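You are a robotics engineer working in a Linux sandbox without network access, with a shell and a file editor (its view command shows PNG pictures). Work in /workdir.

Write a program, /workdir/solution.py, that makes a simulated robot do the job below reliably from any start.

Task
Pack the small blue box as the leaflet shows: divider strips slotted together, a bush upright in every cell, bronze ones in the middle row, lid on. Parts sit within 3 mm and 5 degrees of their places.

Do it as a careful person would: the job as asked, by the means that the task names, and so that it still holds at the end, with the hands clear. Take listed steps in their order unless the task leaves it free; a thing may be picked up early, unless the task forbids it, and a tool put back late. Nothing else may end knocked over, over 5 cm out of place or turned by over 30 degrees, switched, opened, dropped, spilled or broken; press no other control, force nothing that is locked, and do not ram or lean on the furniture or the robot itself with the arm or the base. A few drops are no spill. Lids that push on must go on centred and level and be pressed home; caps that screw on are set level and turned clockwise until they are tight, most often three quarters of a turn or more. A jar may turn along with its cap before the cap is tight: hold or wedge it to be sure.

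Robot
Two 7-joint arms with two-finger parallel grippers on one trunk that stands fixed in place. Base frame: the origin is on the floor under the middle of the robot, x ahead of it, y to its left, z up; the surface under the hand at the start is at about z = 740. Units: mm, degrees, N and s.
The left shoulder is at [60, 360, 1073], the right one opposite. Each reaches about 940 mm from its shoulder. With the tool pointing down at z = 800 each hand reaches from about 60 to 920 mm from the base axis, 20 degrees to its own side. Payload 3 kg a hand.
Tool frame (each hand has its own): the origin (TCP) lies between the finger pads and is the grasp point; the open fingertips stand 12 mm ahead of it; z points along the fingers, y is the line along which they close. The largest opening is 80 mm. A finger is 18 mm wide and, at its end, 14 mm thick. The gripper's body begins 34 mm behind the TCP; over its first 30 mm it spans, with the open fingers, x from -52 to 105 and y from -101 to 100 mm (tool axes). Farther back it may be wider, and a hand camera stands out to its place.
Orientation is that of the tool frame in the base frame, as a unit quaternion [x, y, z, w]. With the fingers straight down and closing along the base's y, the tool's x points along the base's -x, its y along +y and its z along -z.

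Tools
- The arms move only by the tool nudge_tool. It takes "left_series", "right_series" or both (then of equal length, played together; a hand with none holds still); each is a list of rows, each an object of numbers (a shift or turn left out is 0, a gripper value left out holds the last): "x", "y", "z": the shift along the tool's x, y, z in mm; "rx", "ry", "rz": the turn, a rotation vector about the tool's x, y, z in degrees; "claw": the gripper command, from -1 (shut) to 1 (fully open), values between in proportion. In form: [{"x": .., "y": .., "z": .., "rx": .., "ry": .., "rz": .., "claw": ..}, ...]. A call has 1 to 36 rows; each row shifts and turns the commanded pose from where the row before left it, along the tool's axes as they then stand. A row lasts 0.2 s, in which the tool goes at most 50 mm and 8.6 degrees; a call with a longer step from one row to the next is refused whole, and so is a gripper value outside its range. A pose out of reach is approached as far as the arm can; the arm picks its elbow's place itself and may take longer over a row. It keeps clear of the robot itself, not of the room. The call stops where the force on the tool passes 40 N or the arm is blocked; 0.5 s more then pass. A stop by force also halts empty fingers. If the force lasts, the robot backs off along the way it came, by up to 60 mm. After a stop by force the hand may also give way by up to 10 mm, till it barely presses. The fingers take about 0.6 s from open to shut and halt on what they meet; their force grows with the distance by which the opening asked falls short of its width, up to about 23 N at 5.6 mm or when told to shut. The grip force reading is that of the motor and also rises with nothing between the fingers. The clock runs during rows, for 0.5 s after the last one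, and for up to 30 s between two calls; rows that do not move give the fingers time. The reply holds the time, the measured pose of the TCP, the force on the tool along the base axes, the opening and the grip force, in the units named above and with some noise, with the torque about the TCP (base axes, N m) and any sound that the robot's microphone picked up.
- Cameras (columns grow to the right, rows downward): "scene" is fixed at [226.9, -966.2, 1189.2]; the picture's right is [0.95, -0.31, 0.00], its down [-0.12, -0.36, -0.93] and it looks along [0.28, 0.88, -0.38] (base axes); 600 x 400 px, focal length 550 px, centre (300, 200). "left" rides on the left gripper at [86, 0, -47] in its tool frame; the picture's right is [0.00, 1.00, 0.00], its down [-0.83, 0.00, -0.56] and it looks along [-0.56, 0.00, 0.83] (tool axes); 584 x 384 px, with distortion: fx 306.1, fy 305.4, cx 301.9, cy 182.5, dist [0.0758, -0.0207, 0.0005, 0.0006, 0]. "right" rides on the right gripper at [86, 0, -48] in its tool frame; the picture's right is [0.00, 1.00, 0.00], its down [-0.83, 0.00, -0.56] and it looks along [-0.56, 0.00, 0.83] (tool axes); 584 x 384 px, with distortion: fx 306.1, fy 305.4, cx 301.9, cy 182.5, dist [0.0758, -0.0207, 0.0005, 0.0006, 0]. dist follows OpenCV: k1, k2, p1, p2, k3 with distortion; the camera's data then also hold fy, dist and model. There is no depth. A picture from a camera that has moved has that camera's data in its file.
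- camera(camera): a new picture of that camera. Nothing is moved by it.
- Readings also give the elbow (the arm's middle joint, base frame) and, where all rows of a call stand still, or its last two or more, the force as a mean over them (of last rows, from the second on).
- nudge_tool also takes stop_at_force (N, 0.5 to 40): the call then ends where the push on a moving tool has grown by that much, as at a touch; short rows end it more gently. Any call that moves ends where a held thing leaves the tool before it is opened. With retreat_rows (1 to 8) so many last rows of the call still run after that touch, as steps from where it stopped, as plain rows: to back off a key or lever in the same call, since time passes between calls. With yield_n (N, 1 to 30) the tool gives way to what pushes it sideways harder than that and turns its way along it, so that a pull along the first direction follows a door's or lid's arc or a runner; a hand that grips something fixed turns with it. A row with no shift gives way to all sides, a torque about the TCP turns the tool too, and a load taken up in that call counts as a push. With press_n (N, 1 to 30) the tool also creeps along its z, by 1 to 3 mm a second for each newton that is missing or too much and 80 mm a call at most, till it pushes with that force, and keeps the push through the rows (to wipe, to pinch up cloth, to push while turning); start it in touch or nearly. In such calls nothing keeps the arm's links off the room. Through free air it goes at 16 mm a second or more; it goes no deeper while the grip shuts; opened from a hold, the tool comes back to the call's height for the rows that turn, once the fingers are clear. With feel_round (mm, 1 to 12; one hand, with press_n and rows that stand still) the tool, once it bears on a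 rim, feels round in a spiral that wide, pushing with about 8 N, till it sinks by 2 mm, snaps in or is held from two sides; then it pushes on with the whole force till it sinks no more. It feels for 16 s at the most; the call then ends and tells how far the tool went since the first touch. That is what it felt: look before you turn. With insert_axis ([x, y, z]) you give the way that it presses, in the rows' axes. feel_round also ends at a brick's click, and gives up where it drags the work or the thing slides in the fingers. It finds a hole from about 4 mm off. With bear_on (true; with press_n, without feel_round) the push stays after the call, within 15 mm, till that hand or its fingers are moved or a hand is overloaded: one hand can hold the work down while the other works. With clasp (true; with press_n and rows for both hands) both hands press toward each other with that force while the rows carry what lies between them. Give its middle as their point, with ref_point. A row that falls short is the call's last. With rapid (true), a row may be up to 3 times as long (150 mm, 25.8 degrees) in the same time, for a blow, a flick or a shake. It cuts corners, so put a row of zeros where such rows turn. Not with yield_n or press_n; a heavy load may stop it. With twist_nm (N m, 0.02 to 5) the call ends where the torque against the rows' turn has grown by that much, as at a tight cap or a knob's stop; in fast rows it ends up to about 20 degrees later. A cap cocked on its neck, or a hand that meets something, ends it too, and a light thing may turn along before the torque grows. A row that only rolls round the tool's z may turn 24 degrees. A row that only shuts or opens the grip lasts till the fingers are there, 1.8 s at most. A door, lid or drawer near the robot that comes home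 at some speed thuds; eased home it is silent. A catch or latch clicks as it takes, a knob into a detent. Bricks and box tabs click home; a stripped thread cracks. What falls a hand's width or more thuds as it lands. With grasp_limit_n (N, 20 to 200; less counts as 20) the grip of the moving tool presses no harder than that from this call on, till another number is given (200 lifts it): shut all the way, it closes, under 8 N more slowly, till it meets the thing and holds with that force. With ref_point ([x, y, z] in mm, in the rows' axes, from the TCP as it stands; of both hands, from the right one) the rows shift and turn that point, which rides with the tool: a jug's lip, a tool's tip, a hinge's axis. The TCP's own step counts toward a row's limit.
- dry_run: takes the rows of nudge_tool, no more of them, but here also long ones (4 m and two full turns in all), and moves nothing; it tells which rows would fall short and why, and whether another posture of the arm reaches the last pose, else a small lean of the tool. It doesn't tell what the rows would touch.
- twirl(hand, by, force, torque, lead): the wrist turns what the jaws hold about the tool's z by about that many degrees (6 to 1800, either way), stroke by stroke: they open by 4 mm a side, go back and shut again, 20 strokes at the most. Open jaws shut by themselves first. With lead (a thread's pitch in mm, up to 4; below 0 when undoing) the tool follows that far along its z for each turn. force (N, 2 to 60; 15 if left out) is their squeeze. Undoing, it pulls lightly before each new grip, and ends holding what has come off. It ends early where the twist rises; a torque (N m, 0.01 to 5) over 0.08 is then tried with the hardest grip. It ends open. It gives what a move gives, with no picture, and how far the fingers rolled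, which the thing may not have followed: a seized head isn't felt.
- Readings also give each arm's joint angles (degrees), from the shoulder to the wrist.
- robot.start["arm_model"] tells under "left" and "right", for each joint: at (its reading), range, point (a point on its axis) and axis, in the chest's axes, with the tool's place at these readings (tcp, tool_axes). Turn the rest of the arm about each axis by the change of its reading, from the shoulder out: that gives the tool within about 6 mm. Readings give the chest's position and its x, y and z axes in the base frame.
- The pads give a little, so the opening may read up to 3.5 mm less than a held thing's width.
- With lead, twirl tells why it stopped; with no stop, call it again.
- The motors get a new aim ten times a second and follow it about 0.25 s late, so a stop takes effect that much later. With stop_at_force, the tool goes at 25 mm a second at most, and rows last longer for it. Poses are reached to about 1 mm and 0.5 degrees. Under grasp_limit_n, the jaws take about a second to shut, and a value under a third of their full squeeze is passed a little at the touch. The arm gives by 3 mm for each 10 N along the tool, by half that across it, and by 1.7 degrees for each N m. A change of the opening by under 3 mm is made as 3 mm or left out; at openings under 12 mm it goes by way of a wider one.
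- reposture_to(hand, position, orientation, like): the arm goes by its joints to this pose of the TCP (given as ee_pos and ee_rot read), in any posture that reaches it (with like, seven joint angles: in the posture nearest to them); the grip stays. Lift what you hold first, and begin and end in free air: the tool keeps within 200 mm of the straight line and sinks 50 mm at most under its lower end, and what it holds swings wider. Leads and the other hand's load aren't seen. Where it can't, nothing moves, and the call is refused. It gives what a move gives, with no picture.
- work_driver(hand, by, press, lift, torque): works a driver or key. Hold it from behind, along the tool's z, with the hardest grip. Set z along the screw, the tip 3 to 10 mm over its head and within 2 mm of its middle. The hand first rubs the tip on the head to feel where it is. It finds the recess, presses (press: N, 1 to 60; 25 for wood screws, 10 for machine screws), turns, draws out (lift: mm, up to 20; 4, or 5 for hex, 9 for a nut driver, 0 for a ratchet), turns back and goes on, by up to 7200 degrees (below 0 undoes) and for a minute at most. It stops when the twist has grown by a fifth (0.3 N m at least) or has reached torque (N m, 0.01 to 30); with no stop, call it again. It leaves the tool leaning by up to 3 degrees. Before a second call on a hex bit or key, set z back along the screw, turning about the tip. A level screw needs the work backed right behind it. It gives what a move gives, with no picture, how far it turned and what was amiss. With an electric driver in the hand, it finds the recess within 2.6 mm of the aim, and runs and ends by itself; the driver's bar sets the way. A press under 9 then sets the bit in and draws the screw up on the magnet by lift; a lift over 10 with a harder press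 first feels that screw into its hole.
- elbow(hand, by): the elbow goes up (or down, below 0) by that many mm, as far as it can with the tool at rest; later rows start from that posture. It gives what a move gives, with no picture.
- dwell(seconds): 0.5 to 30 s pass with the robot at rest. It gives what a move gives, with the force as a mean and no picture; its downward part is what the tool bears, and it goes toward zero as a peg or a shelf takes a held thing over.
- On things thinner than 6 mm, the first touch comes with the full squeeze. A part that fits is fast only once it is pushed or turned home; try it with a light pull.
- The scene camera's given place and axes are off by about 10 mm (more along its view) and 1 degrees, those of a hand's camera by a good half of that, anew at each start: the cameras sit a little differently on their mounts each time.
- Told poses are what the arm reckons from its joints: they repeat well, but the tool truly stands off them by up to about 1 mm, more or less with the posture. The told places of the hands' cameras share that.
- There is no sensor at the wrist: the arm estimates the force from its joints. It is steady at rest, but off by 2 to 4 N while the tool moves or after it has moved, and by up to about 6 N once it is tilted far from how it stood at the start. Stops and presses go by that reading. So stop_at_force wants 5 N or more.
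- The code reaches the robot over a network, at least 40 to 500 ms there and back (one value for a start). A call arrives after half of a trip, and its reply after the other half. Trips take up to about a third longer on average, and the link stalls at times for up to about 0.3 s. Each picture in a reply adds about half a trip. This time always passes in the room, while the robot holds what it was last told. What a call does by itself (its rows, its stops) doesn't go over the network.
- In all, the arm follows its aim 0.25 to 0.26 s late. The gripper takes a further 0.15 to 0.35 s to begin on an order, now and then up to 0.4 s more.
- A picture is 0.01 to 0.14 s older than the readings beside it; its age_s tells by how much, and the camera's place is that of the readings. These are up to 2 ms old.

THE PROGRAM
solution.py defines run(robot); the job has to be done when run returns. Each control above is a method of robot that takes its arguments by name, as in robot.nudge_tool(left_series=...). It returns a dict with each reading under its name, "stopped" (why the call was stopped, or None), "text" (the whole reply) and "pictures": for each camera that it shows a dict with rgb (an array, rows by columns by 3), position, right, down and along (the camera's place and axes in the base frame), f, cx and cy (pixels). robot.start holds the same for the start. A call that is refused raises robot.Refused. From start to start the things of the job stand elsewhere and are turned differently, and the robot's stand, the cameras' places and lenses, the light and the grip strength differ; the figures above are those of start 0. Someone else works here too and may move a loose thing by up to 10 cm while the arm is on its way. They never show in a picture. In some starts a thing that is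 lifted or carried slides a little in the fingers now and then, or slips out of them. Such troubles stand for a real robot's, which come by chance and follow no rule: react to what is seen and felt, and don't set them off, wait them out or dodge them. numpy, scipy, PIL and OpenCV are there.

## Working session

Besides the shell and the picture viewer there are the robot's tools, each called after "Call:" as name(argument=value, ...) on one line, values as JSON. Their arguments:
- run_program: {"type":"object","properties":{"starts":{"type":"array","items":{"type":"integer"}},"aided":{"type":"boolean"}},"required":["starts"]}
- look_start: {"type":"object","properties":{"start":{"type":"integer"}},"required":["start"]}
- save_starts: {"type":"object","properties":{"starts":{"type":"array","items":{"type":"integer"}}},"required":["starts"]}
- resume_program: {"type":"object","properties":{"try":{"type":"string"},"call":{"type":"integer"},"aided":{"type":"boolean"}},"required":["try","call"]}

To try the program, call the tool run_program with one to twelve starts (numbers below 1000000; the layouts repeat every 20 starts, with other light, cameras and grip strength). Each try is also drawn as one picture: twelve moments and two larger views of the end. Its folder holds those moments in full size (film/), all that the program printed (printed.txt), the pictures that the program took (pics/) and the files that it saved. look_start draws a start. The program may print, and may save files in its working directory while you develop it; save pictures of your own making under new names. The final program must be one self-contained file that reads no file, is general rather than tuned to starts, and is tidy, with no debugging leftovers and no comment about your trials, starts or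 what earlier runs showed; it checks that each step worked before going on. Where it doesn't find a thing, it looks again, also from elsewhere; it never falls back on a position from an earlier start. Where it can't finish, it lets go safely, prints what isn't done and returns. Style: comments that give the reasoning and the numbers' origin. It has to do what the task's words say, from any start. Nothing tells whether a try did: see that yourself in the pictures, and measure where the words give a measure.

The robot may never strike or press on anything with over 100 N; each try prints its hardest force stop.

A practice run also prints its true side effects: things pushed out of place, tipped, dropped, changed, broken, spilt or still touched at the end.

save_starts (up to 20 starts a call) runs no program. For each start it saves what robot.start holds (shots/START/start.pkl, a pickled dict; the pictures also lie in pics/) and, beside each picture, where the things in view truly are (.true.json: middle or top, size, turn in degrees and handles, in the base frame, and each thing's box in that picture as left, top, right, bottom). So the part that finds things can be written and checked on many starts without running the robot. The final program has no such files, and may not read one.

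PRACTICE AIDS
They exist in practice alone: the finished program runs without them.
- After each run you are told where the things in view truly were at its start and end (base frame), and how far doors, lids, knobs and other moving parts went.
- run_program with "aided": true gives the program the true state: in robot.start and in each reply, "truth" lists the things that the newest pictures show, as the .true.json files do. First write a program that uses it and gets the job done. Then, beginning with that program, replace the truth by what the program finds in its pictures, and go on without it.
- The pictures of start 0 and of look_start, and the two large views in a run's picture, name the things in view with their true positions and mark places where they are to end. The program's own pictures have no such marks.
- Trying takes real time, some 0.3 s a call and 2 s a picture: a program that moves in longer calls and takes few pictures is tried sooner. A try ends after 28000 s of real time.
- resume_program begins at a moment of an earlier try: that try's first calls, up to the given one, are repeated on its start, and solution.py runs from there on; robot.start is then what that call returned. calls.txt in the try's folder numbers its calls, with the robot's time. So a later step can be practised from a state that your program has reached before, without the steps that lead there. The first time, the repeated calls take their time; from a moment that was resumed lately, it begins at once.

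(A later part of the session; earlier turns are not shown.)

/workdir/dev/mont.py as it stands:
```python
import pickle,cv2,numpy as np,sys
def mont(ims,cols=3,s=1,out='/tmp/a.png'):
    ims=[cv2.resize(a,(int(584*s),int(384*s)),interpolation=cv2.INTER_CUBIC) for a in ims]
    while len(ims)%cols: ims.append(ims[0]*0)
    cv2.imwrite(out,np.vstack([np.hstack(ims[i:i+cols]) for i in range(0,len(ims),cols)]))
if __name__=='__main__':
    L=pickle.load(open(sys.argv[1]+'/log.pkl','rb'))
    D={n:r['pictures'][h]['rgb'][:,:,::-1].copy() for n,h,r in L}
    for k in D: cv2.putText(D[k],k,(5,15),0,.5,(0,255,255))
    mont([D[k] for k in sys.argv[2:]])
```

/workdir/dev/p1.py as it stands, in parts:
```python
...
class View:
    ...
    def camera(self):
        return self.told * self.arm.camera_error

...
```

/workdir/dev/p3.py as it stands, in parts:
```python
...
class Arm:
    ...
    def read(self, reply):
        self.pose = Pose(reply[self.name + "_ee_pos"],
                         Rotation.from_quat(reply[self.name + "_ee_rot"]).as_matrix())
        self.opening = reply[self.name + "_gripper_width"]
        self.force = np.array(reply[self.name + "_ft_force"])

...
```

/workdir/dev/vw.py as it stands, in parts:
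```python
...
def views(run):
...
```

```bash
cd /workdir; for s in 0 1 10 5; do echo == $s; grep -n "set_lid" runs/008_start$s/log.txt | head -1; n=$(grep -n "set_lid" runs/008_start$s/log.txt | head -1 | cut -d: -f1); tail -n +$n runs/008_start$s/log.txt | cut -c1-210 | tail -n 26; done
```

```text
== 0
395: 593.6   L travel<look_at<set_lid 9 [636.5 224.3 858.9] w 80.0 F [ 0.8 -0.3  2.7] q [ 59  43 -52 108  38  60 -24] 
 593.6   L travel<look_at<set_lid 9 [636.5 224.3 858.9] w 80.0 F [ 0.8 -0.3  2.7] q [ 59  43 -52 108  38  60 -24] 
 593.6 LOOK 91 left look_at<set_lid<persist
 593.6     fit_lid P[616.  229.2 739.8] r[95.  0.  0.] x [616.  229.2  95. ] share 0.92 n 120
 597.8   L travel<set_lid<persist 14 [616.2 229.1 828.2] w 29.4 F [0.5 1.3 2.3] q [ 52  33 -38 121  34  37 -94] 
 597.8 LOOK 92 left set_lid<persist<run
 597.8     fit_lid P[615.6 228.6 739.8] r[95.  0.  0.] x [615.6 228.6  95. ] share 1.00 n 130
 599.6   L set_lid<persist<run 2 [615.6 228.6 787.6] w 29.4 F [0.7 0.1 1.4] q [ 48  38 -33 120  38  33 -97] 
 602.1   L lower<set_lid<persist 8 [615.5 228.2 768.3] w 29.4 F [ 0.1 -0.2  2.4] q [ 47  41 -32 118  40  32 -99] 
 602.1 LOOK 93 left set_lid<persist<run
 604.1   L grip<set_lid<persist 1 [615.5 228.2 768.3] w 13.9 F [ 0.3 -0.5  2.2] q [ 47  41 -32 118  40  32 -99] 
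 604.1 LOOK 94 left set_lid<persist<run
 606.3   L lift<set_lid<persist 4 [615.3 228.6 798.5] w 13.9 F [-0.4 -0.4  0.4] q [ 49  37 -34 120  37  34 -97] 
 609.3   L travel<set_lid<persist 10 [541.4  16.7 876.9] w 13.9 F [ 0.9 -0.4  0. ] q [ 73  29 -38 117  27  42 -72] 
 609.3 LOOK 95 left set_lid<persist<run
 609.3     fit_box P[540.7  14.9 739.8] r[90.8  0.   0. ] x [540.7  14.9  90.8] share 1.00 n 137
 611.3   L set_lid<persist<run 3 [540.7  15.  820.5] w 13.9 F [-0.3 -0.1  1. ] q [ 69  35 -33 116  32  37 -74] 
 611.3 LOOK 96 left set_lid<persist<run
 614.2   L lower<set_lid<persist 8 [541.3  14.7 807.1] w 13.9 F [-0.6 -0.7  1.5] q [ 69  37 -33 116  34  36 -76] STOP
 614.2      >> stopped in row 8 (left hand): the force on the tool changed by as much as was asked; the commanded pose now lies on the row's line, as far along as the tool got
 614.2 LOOK 97 left set_lid<persist<run
 616.2   L grip<set_lid<persist 1 [541.3  14.8 807.1] w 29.8 F [-0.8 -0.6  1.6] q [ 69  37 -33 116  34  36 -76] 
 618.3   L lift<set_lid<persist 6 [542.   15.2 876.8] w 29.8 F [-0.6 -0.5  1.2] q [ 72  29 -37 117  26  42 -71] 
 618.3 LOOK 98 left set_lid<persist<run
 622.5   L travel<look_at<set_lid 14 [528.3  14.9 898.3] w 29.8 F [-1.  -0.7  0.5] q [  66   20  -28  126    6   29 -144] 
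 622.5 LOOK 99 left look_at<set_lid<persist
 628.9   L travel<park<run 25 [420.1 470.3 999.3] w 29.8 F [ 0.4 -0.8  1.2] q [ 26 -33 -44 154 -27  54   4] 
== 1
357: 551.3   L travel<look_at<set_lid 10 [718.4 247.8 859.4] w 13.7 F [ 2.5  1.  -1.6] q [ 33  45 -29  88  23  63 -12] 
 551.3   L travel<look_at<set_lid 10 [718.4 247.8 859.4] w 13.7 F [ 2.5  1.  -1.6] q [ 33  45 -29  88  23  63 -12] 
 551.3 LOOK 76 left look_at<set_lid<persist
 551.3     fit_lid P[697.5 250.8 739.8] r[96.  0.  0.] x [697.5 250.8  96. ] share 0.92 n 119
 556.5   L travel<set_lid<persist 18 [696.7 250.5 828.3] w 29.6 F [ 2.1 -1.3 -1.1] q [ 50  48 -45 102  44  49  80] 
 556.5 LOOK 77 left set_lid<persist<run
 556.5     fit_lid P[697.8 250.9 739.8] r[96.  0.  0.] x [697.8 250.9  96. ] share 1.00 n 130
 558.5   L set_lid<persist<run 2 [697.6 250.6 788.6] w 29.6 F [ 3.2 -0.8 -1.3] q [ 47  52 -41 101  46  46  79] 
 561.0   L lower<set_lid<persist 8 [698.3 250.3 768.2] w 29.6 F [ 2.  -0.9 -0.7] q [ 47  54 -41 100  48  45  78] 
 561.0 LOOK 78 left set_lid<persist<run
 563.1   L grip<set_lid<persist 1 [698.2 250.3 768.2] w 13.9 F [ 1.5 -0.5  0.6] q [ 47  54 -41 100  48  45  78] 
 563.1 LOOK 79 left set_lid<persist<run
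 565.3   L lift<set_lid<persist 4 [697.5 250.6 797.9] w 13.9 F [ 2.1 -0.3 -3.5] q [ 48  51 -43 101  46  47  79] 
 568.8   L travel<set_lid<persist 13 [507.7 -70.8 877.1] w 13.9 F [ 3.  -0.3 -2.3] q [ 77  33 -36 110  26  45  51] 
 568.8 LOOK 80 left set_lid<persist<run
 568.8     fit_box P[507.  -70.3 739.8] r[24.4  0.   0. ] x [507.  -70.3  24.4] share 1.00 n 134
 570.9   L set_lid<persist<run 3 [507.  -70.  820.6] w 13.9 F [ 2.4 -0.2 -2.1] q [ 74  38 -31 110  30  40  49] 
 570.9 LOOK 81 left set_lid<persist<run
 573.9   L lower<set_lid<persist 8 [507.5 -69.9 807.1] w 13.9 F [ 2.1 -0.6 -0.8] q [ 73  40 -30 110  31  39  48] STOP
 573.9      >> stopped in row 7 (left hand): the force on the tool changed by as much as was asked; the commanded pose now lies on the row's line, as far along as the tool got
 573.9 LOOK 82 left set_lid<persist<run
 576.1   L grip<set_lid<persist 1 [507.5 -69.9 807.1] w 29.8 F [ 2.  -0.3 -0.7] q [ 73  40 -30 110  31  39  48] 
 578.2   L lift<set_lid<persist 6 [506.6 -70.1 877. ] w 29.8 F [ 2.2 -1.7 -1.3] q [ 76  32 -34 111  25  45  52] 
 578.2 LOOK 83 left set_lid<persist<run
 586.5   L travel<look_at<set_lid 34 [498.  -61.4 897.8] w 29.8 F [ 1.9 -1.9 -2.7] q [  35   20    9  122   -6   27 -178] 
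 586.5 LOOK 84 left look_at<set_lid<persist
 594.2   L travel<park<run 31 [419.1 469.9 999.8] w 29.8 F [ 2.7 -1.5 -1. ] q [ -1 -26 -17 155  -9  50 -10] 
== 10
437: 530.1   L travel<look_at<set_lid 9 [691.8 296.9 859.3] w 79.4 F [2.2 0.5 0.8] q [ 42  45 -43  97  33  63 -20] 
 530.1   L travel<look_at<set_lid 9 [691.8 296.9 859.3] w 79.4 F [2.2 0.5 0.8] q [ 42  45 -43  97  33  63 -20] 
 530.1 LOOK 106 left look_at<set_lid<persist
 530.1     fit_lid P[669.2 299.2 739.8] r[129.6   0.    0. ] x [669.2 299.2 129.6] share 1.00 n 110
 532.8   L travel<set_lid<persist 10 [669.1 299.7 828. ] w 29.6 F [0.3 2.2 0.5] q [ 39  38 -34 112  32  40 -65] 
 532.8 LOOK 107 left set_lid<persist<run
 532.8     fit_lid P[669.6 298.9 739.8] r[129.6   0.    0. ] x [669.6 298.9 129.6] share 1.00 n 130
 533.9   L set_lid<persist<run 2 [669.7 298.8 788.8] w 29.6 F [0.  1.1 2.7] q [ 36  42 -30 110  34  37 -67] 
 536.1   L lower<set_lid<persist 8 [669.7 298.7 768.1] w 29.6 F [1.1 1.7 2. ] q [ 34  44 -29 109  35  36 -67] 
 536.1 LOOK 108 left set_lid<persist<run
 537.3   L grip<set_lid<persist 1 [669.6 298.7 768. ] w 13.7 F [0.9 1.4 2. ] q [ 34  44 -29 109  35  36 -67] 
 537.3 LOOK 109 left set_lid<persist<run
 538.8   L lift<set_lid<persist 4 [669.6 299.6 797.6] w 13.7 F [2.2 0.3 0.8] q [ 37  41 -32 111  34  38 -67] 
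 542.1   L travel<set_lid<persist 13 [482.4 -55.2 875.8] w 13.7 F [0.1 0.4 0.5] q [ 90  33 -47 116  35  45  41] 
 542.1 LOOK 110 left set_lid<persist<run
 542.1     fit_box P[483.5 -55.9 739.8] r[19.2  0.   0. ] x [483.5 -55.9  19.2] share 1.00 n 134
 543.4   L set_lid<persist<run 3 [483.9 -56.2 820.7] w 13.7 F [-0.8 -1.1  1.1] q [ 85  39 -41 115  40  40  38] 
 543.4 LOOK 111 left set_lid<persist<run
 545.6   L lower<set_lid<persist 8 [484.1 -55.6 806.9] w 13.7 F [-0.4  0.6  4.4] q [ 84  40 -39 115  41  39  37] STOP
 545.6      >> stopped in row 7 (left hand): the force on the tool changed by as much as was asked; the commanded pose now lies on the row's line, as far along as the tool got
 545.6 LOOK 112 left set_lid<persist<run
 546.9   L grip<set_lid<persist 1 [483.8 -56.5 807.1] w 29.6 F [-0.7  0.7  2.6] q [ 84  41 -39 115  41  39  38] 
 548.6   L lift<set_lid<persist 6 [483.7 -56.4 877. ] w 29.6 F [ 0.3 -0.5  1.4] q [ 88  32 -45 116  33  45  42] 
 548.6 LOOK 113 left set_lid<persist<run
 556.1   L travel<look_at<set_lid 34 [475.6 -46.3 898.1] w 29.6 F [-0.4  0.   2.9] q [  47   17   -2  128    4   25 -190] 
 556.1 LOOK 114 left look_at<set_lid<persist
 563.1   L travel<park<run 32 [419.6 469.8 999.7] w 29.6 F [-1.  -1.1  1.9] q [  7 -27 -25 155 -14  51  -6] 
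== 5
449: 672.0   L travel<look_at<set_lid 26 [850.5 324.6 859.4] w 79.9 F [-1.   2.   0.3] q [  -1   54    5   70   -6   46 -177] 
 672.0   L travel<look_at<set_lid 26 [850.5 324.6 859.4] w 79.9 F [-1.   2.   0.3] q [  -1   54    5   70   -6   46 -177] 
 672.0 LOOK 105 left look_at<set_lid<persist
 672.0     fit_lid P[873.2 322.8 740.3] r[144.2   0.    0. ] x [873.2 322.8 144.2] share 1.00 n 110
 675.5   L travel<set_lid<persist 11 [872.9 322.7 828.1] w 71.9 F [-0.2  2.7  0. ] q [  12   66  -12   53   -2   54 -117] 
 675.5 LOOK 106 left set_lid<persist<run
 675.5     fit_lid P[873.2 322.7 740.3] r[144.4   0.    0. ] x [873.2 322.7 144.4] share 0.92 n 120
 677.3   L set_lid<persist<run 2 [872.6 323.3 787.9] w 71.9 F [-1.5  2.1 -1.3] q [  11   71  -12   50   -2   52 -117] 
 679.7   L lower<set_lid<persist 8 [872.8 323.3 769.3] w 71.9 F [-1.   2.7 -0.4] q [  10   74  -12   47   -2   52 -116] 
 679.7 LOOK 107 left set_lid<persist<run
 682.2   L grip<set_lid<persist 1 [872.9 323.2 769.5] w 55.4 F [-0.7  2.9 -1. ] q [  10   74  -12   48   -2   52 -116] 
 682.2 LOOK 108 left set_lid<persist<run
 684.3   L lift<set_lid<persist 4 [873.2 322.7 799. ] w 55.4 F [-0.5  2.  -2.3] q [  11   70  -12   51   -3   53 -117] 
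 687.7   L travel<set_lid<persist 12 [643.9  52.1 877.2] w 55.4 F [ 0.4  2.4 -0.8] q [ 48  39 -20  92   1  60 -53] 
 687.7 LOOK 109 left set_lid<persist<run
 687.7     fit_box P[642.6  52.5 740.3] r[7.1 0.  0. ] x [642.6  52.5   7.1] share 1.00 n 158
 689.6   L set_lid<persist<run 3 [643.3  52.5 822.1] w 55.4 F [ 0.2  2.6 -0.2] q [ 46  44 -19  92   2  55 -53] 
 689.6 LOOK 110 left set_lid<persist<run
 692.5   L lower<set_lid<persist 8 [643.5  52.3 808.7] w 55.4 F [-0.3  3.4 -1.1] q [ 46  46 -18  92   2  53 -52] STOP
 692.5      >> stopped in row 8 (left hand): the force on the tool changed by as much as was asked; the commanded pose now lies on the row's line, as far along as the tool got
 692.5 LOOK 111 left set_lid<persist<run
 694.5   L grip<set_lid<persist 1 [643.6  52.4 808.7] w 71.6 F [-0.7  2.6  0.2] q [ 46  46 -18  92   2  53 -52] 
 696.5   L lift<set_lid<persist 6 [643.2  52.1 878.3] w 71.6 F [ 0.8  3.8 -1.2] q [ 46  39 -19  93   0  59 -52] 
 696.5 LOOK 112 left set_lid<persist<run
 702.2   L travel<look_at<set_lid 22 [645.3  64.4 897.7] w 71.6 F [0.9 0.9 0.2] q [ 58  36 -38 103  40  52  77] 
 702.2 LOOK 113 left look_at<set_lid<persist
 705.9   L travel<park<run 12 [419.8 469.5 999.5] w 71.6 F [ 1.5  1.8 -0.9] q [ 37 -40 -54 153 -38  60  12] 
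```

```bash
cd /workdir; python dev/vw.py 008_0:-7,-6,-5,-4,-3,-2,-1; ls runs/008_start0
```

```text
calls.txt
film
film.png
log.txt
pics
printed.txt
solution.py
views.pkl
```

View /tmp/a.png

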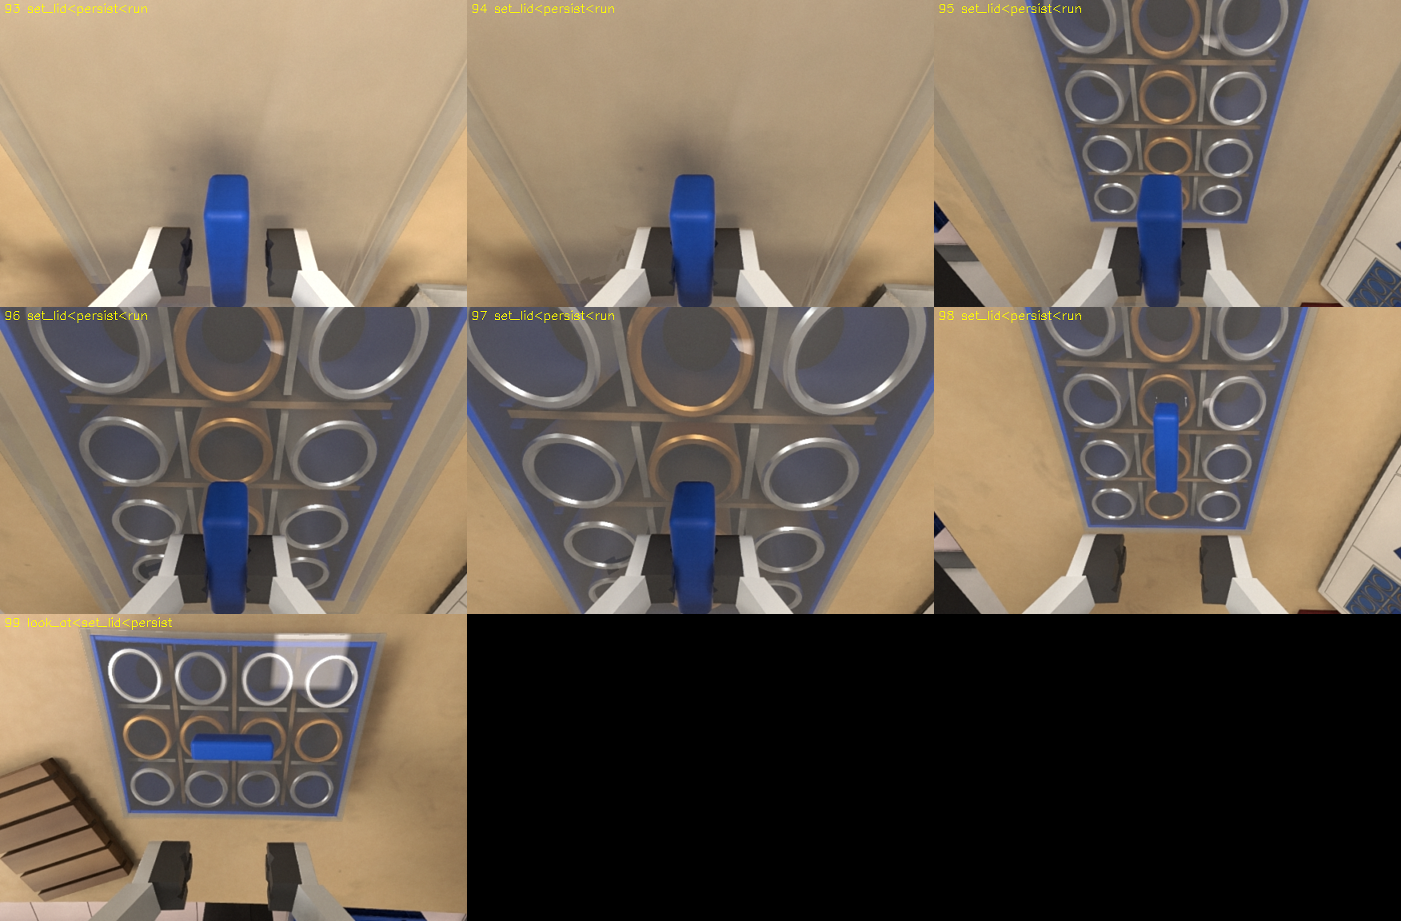

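```bash
cd /workdir; cat > /tmp/q.py <<'E'
exec(open('dev/vw.py').read())
for r in ('008_start0','008_start1','008_start10','008_start5'):
    V=views(r)
    for v in V[-10:]:
        print(r,v.i,[(t['name'],t.get('middle') or t.get('top'),t.get('size'),t.get('turn_deg',t.get('turn'))) for t in v.truth if 'lid' in t['name'] or 'box' in t['name']])
E
python /tmp/q.py | cut -c1-300; tail -5 runs/008_start0/calls.txt; grep -n "!!!" runs/008_start*/log.txt
```

```text
008_start0 90 [('small transit box', None, [179.0, 135.0, 47.0], None)]
008_start0 91 [('small transit box', None, [179.0, 135.0, 47.0], None)]
008_start0 92 [('small transit box', None, [179.0, 135.0, 47.0], None)]
008_start0 93 [('small transit box', None, [179.0, 135.0, 47.0], None)]
008_start0 94 [('small transit box', None, [179.0, 135.0, 47.0], None)]
008_start0 95 [('small transit box', None, [179.0, 135.0, 47.0], None)]
008_start0 96 [('small transit box', None, [179.0, 135.0, 47.0], None)]
008_start0 97 [('small transit box', None, [179.0, 135.0, 47.0], None)]
008_start0 98 [('small transit box', None, [179.0, 135.0, 47.0], None)]
008_start0 99 [('small transit box', None, [179.0, 135.0, 47.0], None)]
008_start1 75 [('small transit box', None, [179.0, 135.0, 47.0], None)]
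008_start1 76 [('small transit box', None, [179.0, 135.0, 47.0], None)]
008_start1 77 [('small transit box', None, [179.0, 135.0, 47.0], None)]
008_start1 78 [('small transit box', None, [179.0, 135.0, 47.0], None)]
008_start1 79 [('small transit box', None, [179.0, 135.0, 47.0], None)]
008_start1 80 [('small transit box', None, [179.0, 135.0, 47.0], None)]
008_start1 81 [('small transit box', None, [179.0, 135.0, 47.0], None)]
008_start1 82 [('small transit box', None, [179.0, 135.0, 47.0], None)]
008_start1 83 [('small transit box', None, [179.0, 135.0, 47.0], None)]
008_start1 84 [('small transit box', None, [179.0, 135.0, 47.0], None)]
008_start10 105 [('small transit box', None, [179.0, 135.0, 47.0], None)]
008_start10 106 [('small transit box', None, [179.0, 135.0, 47.0], None)]
008_start10 107 [('small transit box', None, [179.0, 135.0, 47.0], None)]
008_start10 108 [('small transit box', None, [179.0, 135.0, 47.0], None)]
008_start10 109 [('small transit box', None, [179.0, 135.0, 47.0], None)]
008_start10 110 [('small transit box', None, [179.0, 135.0, 47.0], None)]
008_start10 111 [('small transit box', None, [179.0, 135.0, 47.0], None)]
008_start10 112 [('small transit box', None, [179.0, 135.0, 47.0], None)]
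008_start10 113 [('small transit box', None, [179.0, 135.0, 47.0], None)]
008_start10 114 [('small transit box', None, [179.0, 135.0, 47.0], None)]
008_start5 104 [('small transit box', None, [179.0, 135.0, 47.0], None)]
008_start5 105 [('small transit box', None, [179.0, 135.0, 47.0], None)]
008_start5 106 [('small transit box', None, [179.0, 135.0, 47.0], None)]
008_start5 107 [('small transit box', None, [179.0, 135.0, 47.0], None)]
008_start5 108 [('small transit box', None, [179.0, 135.0, 47.0], None)]
008_start5 109 [('small transit box', None, [179.0, 135.0, 47.0], None)]
008_start5 110 [('small transit box', None, [179.0, 135.0, 47.0], None)]
008_start5 111 [('small transit box', None, [179.0, 135.0, 47.0], None)]
008_start5 112 [('small transit box', None, [179.0, 135.0, 47.0], None)]
008_start5 113 [('small transit box', None, [179.0, 135.0, 47.0], None)]
329 618.3 s nudge_tool
330 618.6 s camera
331 622.5 s nudge_tool
332 622.8 s camera
333 628.9 s nudge_tool
runs/008_start0/log.txt:195: 275.6 !!! Setback a bush isn't where it was
runs/008_start10/log.txt:178: 199.6 !!! Setback a bush isn't where it was
runs/008_start10/log.txt:334: 399.3 !!! Setback the right arm was stopped on its way
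runs/008_start4/log.txt:308: 407.8 !!! Setback the box isn't where it was
runs/008_start4/log.txt:356: 464.4 !!! Setback the bush didn't go in
runs/008_start4/log.txt:358: 464.4 !!! GiveUp still holding
runs/008_start5/log.txt:268: 383.7 !!! Setback the right arm was stopped on its way
runs/008_start5/log.txt:360: 522.8 !!! Setback the right arm was stopped on its way
runs/008_start6/log.txt:279: 427.6 !!! Setback a bush isn't where it was
runs/008_start6/log.txt:328: 496.2 !!! Setback the bush didn't go in
runs/008_start6/log.txt:330: 496.2 !!! GiveUp still holding
runs/008_start7/log.txt:169: 178.7 !!! Setback the strip isn't in its place
runs/008_start7/log.txt:221: 215.9 !!! Setback no short strip was found
runs/008_start7/log.txt:269: 243.4 !!! GiveUp too many setbacks
```

View /workdir/runs/008_start0/film.png

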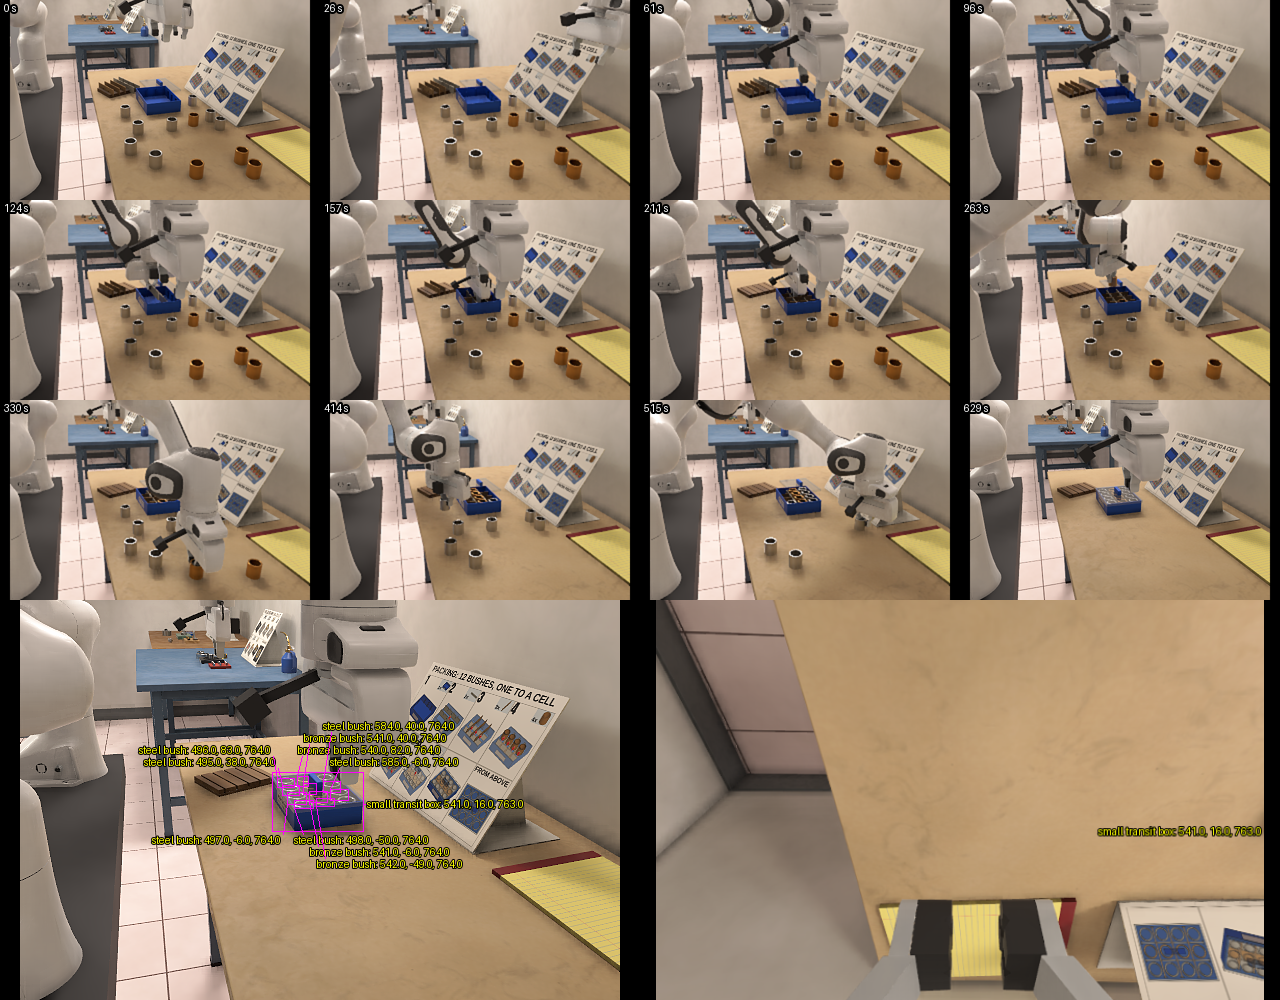

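```bash
cd /workdir; tail -12 runs/008_start0/calls.txt; cat > solution.py <<'E'
import numpy as np
def run(robot):
    def show(tag, r):
        print(tag, r["left_ee_pos"], r["left_ft_force"], r["left_moment"], r["left_gripper_width"], r["stopped"], [l for l in r["text"].split("\n") if l.strip() and not l.startswith(("left_", "right_", "chest", "time_s", "truth"))])
    show("s", robot.start)
    for f in (5, 10, 20, 30):
        show(f, robot.nudge_tool(left_series=[{}]*10, press_n=f))
    show("rest", robot.dwell(seconds=1))
    show("up", robot.nudge_tool(left_series=[{"z": -2}]*2))
    show("up", robot.nudge_tool(left_series=[{"z": -2}]*3))
    robot.camera(camera="left")
    show("up", robot.nudge_tool(left_series=[{"z": -2}]*4))
    robot.camera(camera="left")
    # sideways play with the skirt half engaged
    show("dn", robot.nudge_tool(left_series=[{"z": 2}]*12, stop_at_force=6))
    show("up", robot.nudge_tool(left_series=[{"z": -2}]))
    show("side", robot.nudge_tool(left_series=[{"y": 1}]*6))
    robot.camera(camera="left")
    show("side", robot.nudge_tool(left_series=[{"y": -1}]*6))
    robot.camera(camera="left")
    show("side", robot.nudge_tool(left_series=[{"x": 1}]*6))
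    robot.camera(camera="left")
    show("side", robot.nudge_tool(left_series=[{"x": -1}]*6))
    robot.camera(camera="left")
E
```

```text
322 609.3 s nudge_tool
323 609.6 s camera
324 611.3 s nudge_tool
325 611.6 s camera
326 614.2 s nudge_tool
327 614.6 s camera
328 616.2 s nudge_tool
329 618.3 s nudge_tool
330 618.6 s camera
331 622.5 s nudge_tool
332 622.8 s camera
333 628.9 s nudge_tool
```

Call:
resume_program(try="008_start0", call=327, aided=true)

```text
start 0: the program ran to its end; ended at 647 s after 20 calls; force stops 0; side effects: db lid is still touched; picture: runs/009_start0/film.png
truly, at the start (base frame, mm): small transit box middle [541.0, 18.0, 763.0], turned -89.0 degrees; long divider strip middle [440.0, 223.0, 762.0], turned -67.0 degrees; long divider strip middle [467.0, 235.0, 762.0], turned -67.0 degrees; short divider strip middle [357.0, 189.0, 762.0], turned -67.0 degrees; short divider strip middle [384.0, 200.0, 762.0], turned -67.0 degrees; short divider strip middle [412.0, 212.0, 762.0], turned -67.0 degrees; steel bush middle [526.0, -200.0, 760.0], turned -59.0 degrees; steel bush middle [417.0, -381.0, 760.0], turned 4.0 degrees; steel bush middle [413.0, -194.0, 760.0], turned -78.0 degrees; steel bush middle [366.0, -302.0, 760.0], turned 67.0 degrees; bronze bush middle [648.0, -426.0, 760.0], turned -71.0 degrees; bronze bush middle [646.0, -488.0, 760.0], turned 110.0 degrees; bronze bush middle [504.0, -449.0, 760.0], turned 62.0 degrees; bronze bush middle [612.0, -186.0, 760.0], turned -92.0 degrees; steel bush middle [687.0, -236.0, 760.0], turned 94.0 degrees; steel bush middle [684.0, -170.0, 760.0], turned 7.0 degrees
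truly, at the end (base frame, mm): small transit box middle [542.0, 20.0, 763.0], turned -89.0 degrees; long divider strip middle [564.0, 20.0, 760.0], turned -89.0 degrees; long divider strip middle [520.0, 19.0, 760.0], turned -89.0 degrees; short divider strip middle [542.0, 19.0, 760.0], turned 1.0 degrees; short divider strip middle [542.0, -25.0, 760.0], turned 1.0 degrees; short divider strip middle [541.0, 64.0, 760.0], turned 1.0 degrees; steel bush middle [586.0, -3.0, 764.0], turned 134.0 degrees; steel bush middle [496.0, 42.0, 764.0], turned -131.0 degrees; steel bush middle [499.0, -47.0, 764.0], turned 28.0 degrees; steel bush middle [498.0, -3.0, 764.0], turned 107.0 degrees; bronze bush middle [541.0, 85.0, 764.0], turned -24.0 degrees; bronze bush middle [542.0, 43.0, 764.0], turned 158.0 degrees; bronze bush middle [542.0, -3.0, 764.0], turned 105.0 degrees; bronze bush middle [543.0, -46.0, 764.0], turned 14.0 degrees; steel bush middle [497.0, 87.0, 764.0], turned 110.0 degrees; steel bush middle [585.0, 43.0, 764.0], turned 51.0 degrees
s [541.5, 14.9, 807.2] [-1.0, -0.8, 2.2] [0.26, -0.2, 0.14] 13.9 None ['taken']
5 [541.6, 15.0, 807.2] [-1.5, -0.2, 4.6] [0.2, -0.18, 0.18] 13.9 None ["left joints allow a turn about the tool's z of: [190.0, -210.0]"]
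10 [541.7, 14.9, 807.2] [-2.7, 0.5, 8.9] [0.26, -0.16, 0.05] 13.9 None ["left joints allow a turn about the tool's z of: [190.0, -210.0]"]
20 [542.0, 14.7, 807.1] [-6.0, 2.3, 18.5] [0.36, -0.09, 0.09] 13.9 None ["left joints allow a turn about the tool's z of: [190.0, -210.0]"]
30 [542.1, 14.2, 807.0] [-7.1, 3.1, 28.4] [0.29, -0.06, 0.1] 13.9 None ["left joints allow a turn about the tool's z of: [190.0, -210.0]"]
rest [542.4, 14.0, 807.0] [-6.0, 2.5, 28.2] [0.29, -0.05, 0.09] 13.9 None []
up [542.6, 14.1, 807.0] [-2.9, 1.4, 22.2] [0.09, -0.06, 0.1] 13.9 None ["left joints allow a turn about the tool's z of: [190.0, -210.0]"]
up [542.5, 14.1, 807.0] [1.3, -1.7, 8.8] [0.04, -0.12, 0.12] 13.9 None ["left joints allow a turn about the tool's z of: [190.0, -210.0]"]
up [541.0, 14.7, 812.3] [1.1, -1.1, -1.2] [0.18, 0.02, 0.06] 13.9 None ["left joints allow a turn about the tool's z of: [190.0, -210.0]"]
dn [542.2, 14.4, 807.3] [0.1, -0.5, 0.4] [0.12, -0.01, 0.11] 13.9 stopped in row 5 (left hand): the force on the tool changed by as much as was asked; the commanded pose now lies on the row's line, as far along as the tool got ["left joints allow a turn about the tool's z of: [190.0, -210.0]", "stopped in row 5 (left hand): the force on the tool changed by as much as was asked; the commanded pose now lies on the row's line, as far along as the tool got"]
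up [541.4, 14.8, 808.7] [0.3, -0.8, -1.2] [0.2, 0.01, 0.03] 13.9 None ["left joints allow a turn about the tool's z of: [190.0, -210.0]"]
side [545.4, 14.4, 808.5] [-5.2, 0.1, 0.4] [0.09, 0.03, 0.02] 13.9 None ["left joints allow a turn about the tool's z of: [190.0, -210.0]"]
side [543.3, 14.9, 809.3] [4.5, -2.4, -0.3] [0.17, -0.01, -0.05] 13.9 None ["left joints allow a turn about the tool's z of: [190.0, -210.0]"]
side [541.2, 18.7, 809.0] [0.2, -5.2, 0.9] [-0.01, -0.16, 0.01] 13.9 None ["left joints allow a turn about the tool's z of: [190.0, -210.0]"]
side [541.8, 17.1, 808.3] [0.9, 5.6, 0.5] [0.1, 0.07, -0.07] 13.9 None ["left joints allow a turn about the tool's z of: [190.0, -210.0]"]
```

```bash
cd /workdir; sed -n 288,310p runs/008_start4/log.txt | cut -c1-200; echo; sed -n 312,330p runs/008_start6/log.txt | cut -c1-260; echo; sed -n 150,172p runs/008_start7/log.txt | cut -c1-260
```

```text
 384.3   R grip<set_bush<persist 1 [723.1  13.2 790.2] w 14.1 F [-2.4  1.4  0.9] q [-126  -70  138   64   45   62 -131] 
 386.2   R lift<set_bush<persist 6 [723.1  12.3 860.1] w 14.1 F [-1.2  0.   2.9] q [-125  -62  137   66   42   67 -130] 
 386.2 LOOK 66 right set_bush<persist<run
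 386.2     fit_box P[697.  -47.2 740.2] r[97.4  0.   0. ] x [697.  -47.2  97.4] share 0.64 n 79
 388.6   R travel<pick_bush<set_bush 7 [ 666.  -215.2  853.4] w 14.1 F [-2.8  1.1  1.4] q [-119  -46  127  108   48   51 -136] 
 388.6 LOOK 67 right pick_bush<set_bush<persist
 390.3   R pick_bush<set_bush<persist 3 [ 666.2 -215.5  800.4] w 14.1 F [-2.5 -0.3  0.9] q [-122  -51  132  107   52   48 -138] 
 393.2   R lower<pick_bush<set_bush 11 [ 667.3 -215.7  773.4] w 14.1 F [-1.1  1.8  0.3] q [-124  -54  134  105   54   46 -139] 
 394.4   R grip<pick_bush<set_bush 1 [ 667.2 -215.7  773.4] w 6.1 F [-1.1  2.1  0.5] q [-124  -54  134  105   54   46 -139] 
 395.8   R lift<pick_bush<set_bush 4 [ 666.3 -215.9  803.4] w 6.1 F [-1.9  1.1 -0.8] q [-122  -51  131  107   52   48 -138] 
 399.1   R travel<set_bush<persist 13 [732.4 -54.2 851.6] w 6.1 F [-2.  -0.6 -1.1] q [-120  -66  124   74   55   68  -52] 
 399.1 LOOK 68 right set_bush<persist<run
 399.1     held_bush P[  0.8 -14.4  -6.4] r[-180.     0.2 -180. ] x [-0.8 -0.  -0.6  0.  -0.2] share 0.89 n 17
 399.1     fit_box P[696.5 -46.1 740.2] r[96.7  0.   0. ] x [696.5 -46.1  96.7] share 0.38 n 41
 400.4   R set_bush<persist<run 2 [731.9 -54.2 835. ] w 6.1 F [-2.7 -0.7  0.8] q [-120  -68  124   74   56   67  -51] 
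 404.4   R lower<set_bush<persist 17 [731.9 -54.2 788.3] w 6.1 F [-1.   1.7  0.2] q [-121  -72  126   72   58   64  -52] 
 405.9   R grip<set_bush<persist 1 [731.9 -54.2 788.4] w 14.1 F [-1.1  1.6  1.1] q [-121  -72  126   72   58   64  -52] 
 407.8   R lift<set_bush<persist 6 [731.6 -54.2 858.2] w 14.1 F [-1.7  0.9  1.3] q [-120  -65  124   74   54   68  -51] 
 407.8 LOOK 69 right set_bush<persist<run
 407.8     fit_box None x [696.  -45.8  96.7] share 0.32 n 45
 407.8 !!! Setback the box isn't where it was
 407.8 LOOK 70 right persist<run<run
 410.1   R lift<persist<run 6 [731.  -53.9 918.2] w 14.1 F [-2.6  2.   1.8] q [-118  -61  121   74   52   73  -50] 

 468.6     spot_rack P[696.6 -15.  740. ] r[-178.    0.    0.]
 468.6     fit_lid P[829.3 275.  740.1] r[99.4  0.   0. ] x [829.3 275.   99.4] share 0.93 n 274
 468.6 STOCK [('s', 595, -223, 0.1), ('s', 709, -259, 0.11), ('s', 540, -386, 0.09), ('s', 659, -518, 0.1), ('s', 574, -299, 0.09), ('s', 712, -316, 0.09), ('s', 760, -535, 0.11)] ['short', 'long', 'short'] P[829.3 275.  740.1] r[99.4  0.   0. ] {'near': np.fl
 479.7   R travel<pick_bush<set_bush 8 [ 598.7 -237.4  851.8] w 13.8 F [-0.9  0.5  0.1] q [-97 -64 104 121  73  66 -45] 
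 479.7 LOOK 79 right pick_bush<set_bush<persist
 481.9   R pick_bush<set_bush<persist 3 [ 600.1 -237.3  799.4] w 13.8 F [-0.2  0.8 -0.2] q [-100  -66  110  119   77   62  -47] 
 484.7   R lower<pick_bush<set_bush 10 [ 599.7 -237.   772.9] w 13.8 F [-0.5  0.3  1.1] q [-102  -68  114  118   80   60  -47] 
 486.2   R grip<pick_bush<set_bush 1 [ 599.8 -237.   773.1] w 6.0 F [-0.2  0.1  1.1] q [-102  -68  114  118   80   60  -47] 
 487.9   R lift<pick_bush<set_bush 4 [ 600.  -237.5  802.3] w 6.0 F [-1.1  1.9 -3.3] q [-100  -66  110  119   77   62  -46] 
 491.2   R travel<set_bush<persist 12 [727.5  59.1 850.4] w 6.0 F [ 0.4 -0.5 -0.7] q [-120  -81  110   50   70   80   56] 
 491.2 LOOK 80 right set_bush<persist<run
 491.2     held_bush P[ 0.  14.6 -8.2] r[180.   0. 180.] x [-0.   0.2  1.2 -0.  -0. ] share 0.91 n 32
 491.2     fit_box P[693.5  -3.6 739.7] r[92.2  0.   0. ] x [693.5  -3.6  92.2] share 0.54 n 73
 493.0   R set_bush<persist<run 2 [725.2  53.3 834.8] w 6.0 F [-0.8  0.3 -2.9] q [-119  -82  111   52   71   79   55] 
 496.2   R lower<set_bush<persist 17 [726.2  54.  808.9] w 6.0 F [-1.   2.2 -0.5] q [-120  -84  112   51   71   77   55] STOP
 496.2      >> stopped in row 12 (right hand): the force on the tool changed by as much as was asked; the commanded pose now lies on the row's line, as far along as the tool got
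 496.2 !!! Setback the bush didn't go in
 496.2 LOOK 81 right persist<run<run
 496.2 !!! GiveUp still holding

 168.9      >> stops so far: 1, the hardest at 40 N
 168.9 LOOK 37 left set_strip<persist<run
 168.9     fit_box P[529.5 -20.6 740.2] r[6.8 0.  0. ] x [529.5 -20.6   6.8] share 1.00 n 125
 170.1   L set_strip<persist<run 2 [573.4 -15.7 818.3] w 3.5 F [0.5 0.2 0.6] q [ 51  37 -16 107  16  38 -57] 
 170.1      >> stops so far: 1, the hardest at 40 N
 170.1 LOOK 38 left set_strip<persist<run
 170.1     held_strip None
 170.1     fit_box P[529.5 -20.5 740.2] r[6.8 0.  0. ] x [529.5 -20.5   6.8] share 1.00 n 236
 171.3   L set_strip<persist<run 2 [573.3 -15.8 813.8] w 3.5 F [1.1 0.4 2.6] q [ 51  38 -16 107  16  38 -57] 
 171.3      >> stops so far: 1, the hardest at 40 N
 175.3   L lower<set_strip<persist 17 [573.7 -15.3 769.2] w 3.5 F [0.5 0.6 3.7] q [ 50  43 -14 105  17  34 -58] 
 175.3      >> stops so far: 1, the hardest at 40 N
 176.4   L grip<set_strip<persist 1 [573.6 -15.3 769.2] w 13.6 F [1.  0.7 3. ] q [ 50  43 -14 105  17  34 -58] 
 176.4      >> stops so far: 1, the hardest at 40 N
 178.7   L lift<set_strip<persist 8 [573.2 -15.5 859.6] w 13.6 F [ 0.9  0.7 -1.9] q [ 53  32 -18 108  14  42 -56] 
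 178.7      >> stops so far: 1, the hardest at 40 N
 178.7 LOOK 39 left set_strip<persist<run
 178.7     fit_box P[529.6 -20.6 740.2] r[6.8 0.  0. ] x [529.6 -20.6   6.8] share 1.00 n 150
 178.7     fit_strip None x [-0.   2.9] share 0.11 n 27
 178.7 !!! Setback the strip isn't in its place
 178.7 LOOK 40 left persist<run<run
 180.8   L lift<persist<run 6 [573.6 -15.2 918.9] w 13.6 F [0.4 0.3 0.2] q [ 53  26 -19 107  11  48 -54] 
 180.8      >> stops so far: 1, the hardest at 40 N
```

```bash
cd /workdir; grep -v "stops so far" runs/008_start7/log.txt | sed -n 95,135p | cut -c1-220; python dev/vw.py 008_7:35,36,37,38,39 008_4:68,69 008_6:80,81
```

```text
 113.1 LOOK 28 left pick_strip<set_strip<persist
 113.1     centre_rack P[513.3 249.  740. ] r[51.  0.  0.]
 113.1     fit_strip P[464.9 281.8 778.2] r[51.3  0.   0. ] x [-1.8  0.3] share 0.81 n 200
 114.7   L pick_strip<set_strip<persist 4 [467.8 285.2 798.4] w 13.6 F [0.1 0.3 0.6] q [ 49  18 -32 151  34  17  37] 
 117.5   L lower<pick_strip<set_strip 11 [468.1 285.4 770.3] w 13.6 F [-0.2  1.6  2. ] q [ 43  23 -24 148  42  14  31] 
 118.7   L grip<pick_strip<set_strip 1 [468.1 285.4 770.2] w 2.4 F [-0.2  1.7  1.9] q [ 43  23 -24 148  42  14  31] 
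 120.3   L lift<pick_strip<set_strip 5 [467.7 285.5 819.8] w 2.4 F [ 0.5  0.7 -0.5] q [ 54  13 -38 152  26  19  43] 
 124.9   L travel<set_strip<persist 20 [528.4 -18.  853.1] w 2.4 F [-0.4  1.3  0.9] q [ 50  28 -12 116   9  37 -50] 
 124.9 LOOK 29 left set_strip<persist<run
 124.9     fit_box P[528.9 -18.1 740.2] r[6.7 0.  0. ] x [528.9 -18.1   6.7] share 0.99 n 175
 126.0   L set_strip<persist<run 2 [528.7 -18.2 818.9] w 2.4 F [0.  1.4 0.4] q [ 50  32 -10 115  10  34 -51] 
 126.0 LOOK 30 left set_strip<persist<run
 126.0     held_strip P[-0.9 -1.1 -7.9] r[ 179.9   -0.1 -180. ] x [ 0.4 -1.1 -0.1  0.1  0.1] share 0.59 n 77
 126.0     fit_box P[528.9 -18.2 740.2] r[6.7 0.  0. ] x [528.9 -18.2   6.7] share 0.91 n 300
 127.2   L set_strip<persist<run 2 [529.7 -17.1 814.6] w 2.4 F [-1.5  0.6  1.9] q [ 49  32 -10 115  10  34 -51] 
 131.2   L lower<set_strip<persist 17 [529.9 -17.  768.4] w 2.4 F [1.1 0.2 4.4] q [ 47  38  -8 114  11  29 -52] 
 132.4   L grip<set_strip<persist 1 [530.  -17.2 767.4] w 13.6 F [1.3 0.2 2.4] q [ 47  38  -8 114  11  29 -52] 
 134.6   L lift<set_strip<persist 8 [529.7 -17.  858.2] w 13.6 F [ 0.3  1.3 -0.7] q [ 50  27 -11 116   9  38 -51] 
 134.6 LOOK 31 left set_strip<persist<run
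 134.6     fit_box P[529.3 -19.1 740.2] r[6.6 0.  0. ] x [529.3 -19.1   6.6] share 0.99 n 204
 134.6     fit_strip P[529.3 -19.1 775.7] r[-83.5   0.    0. ] x [-0.  -0.1] share 1.00 n 248
 137.1   L travel<pick_strip<set_strip 8 [502.2 284.  889.2] w 13.6 F [1.1 1.  1.1] q [  25    2  -15  147    1   30 -120] 
 137.1 LOOK 32 left pick_strip<set_strip<persist
 137.1     centre_rack P[513.3 249.  740. ] r[-129.    0.    0.]
 137.1     fit_strip P[487.9 263.1 778.2] r[-128.6    0.     0. ] x [1.5 0.4] share 0.83 n 205
 138.7   L pick_strip<set_strip<persist 4 [491.3 266.5 797.6] w 13.6 F [-0.1  0.9  1.3] q [  26   17  -12  147   13   16 -126] 
 141.5   L lower<pick_strip<set_strip 11 [490.8 266.5 769.6] w 13.6 F [-0.1  0.3  1.9] q [  24   22   -8  146   15   12 -128] 
 142.5   L grip<pick_strip<set_strip 1 [490.8 266.5 769.6] w 2.4 F [0.  0.3 1.9] q [  24   22   -8  146   15   12 -128] 
 144.1   L lift<pick_strip<set_strip 5 [490.8 266.8 819.6] w 2.4 F [ 1.   0.7 -1.1] q [  27   13  -13  148    9   19 -123] 
 146.8   L travel<set_strip<persist 10 [485.3 -24.4 852.7] w 2.4 F [-0.3 -0.5  0.4] q [ 56  24 -14 122  10  34 -48] 
 146.8 LOOK 33 left set_strip<persist<run
 146.8     fit_box P[529.1 -19.  740.2] r[6.5 0.  0. ] x [529.1 -19.    6.5] share 0.99 n 125
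 148.0   L set_strip<persist<run 2 [485.2 -24.  818.6] w 2.4 F [-0.6  1.2  1.2] q [ 55  28 -12 122  11  31 -49] 
 148.0 LOOK 34 left set_strip<persist<run
 148.0     held_strip P[ 2.1 -0.9 -8.4] r[ 179.8   -0.4 -180. ] x [ 0.7 -0.9  0.4  0.4  0.2] share 0.60 n 82
 148.0     fit_box P[529.3 -19.2 740.2] r[6.5 0.  0. ] x [529.3 -19.2   6.5] share 0.99 n 248
 149.2   L set_strip<persist<run 2 [486.9 -26.  813.2] w 2.4 F [-0.8  1.   2.9] q [ 54  29 -12 121  12  30 -50] 
 153.4   L lower<set_strip<persist 17 [486.9 -26.1 768.5] w 2.4 F [-0.1 -0.8  3.2] q [ 52  35  -9 120  13  26 -51] 
 154.4   L grip<set_strip<persist 1 [486.9 -26.1 768.5] w 13.6 F [ 0.1 -0.7  3.3] q [ 52  35  -9 120  13  26 -51] 
 156.6   L lift<set_strip<persist 8 [486.7 -26.  859. ] w 13.6 F [ 0.7  1.4 -1.1] q [ 54  23 -12 122   9  35 -48] 
 156.6 LOOK 35 left set_strip<persist<run
```

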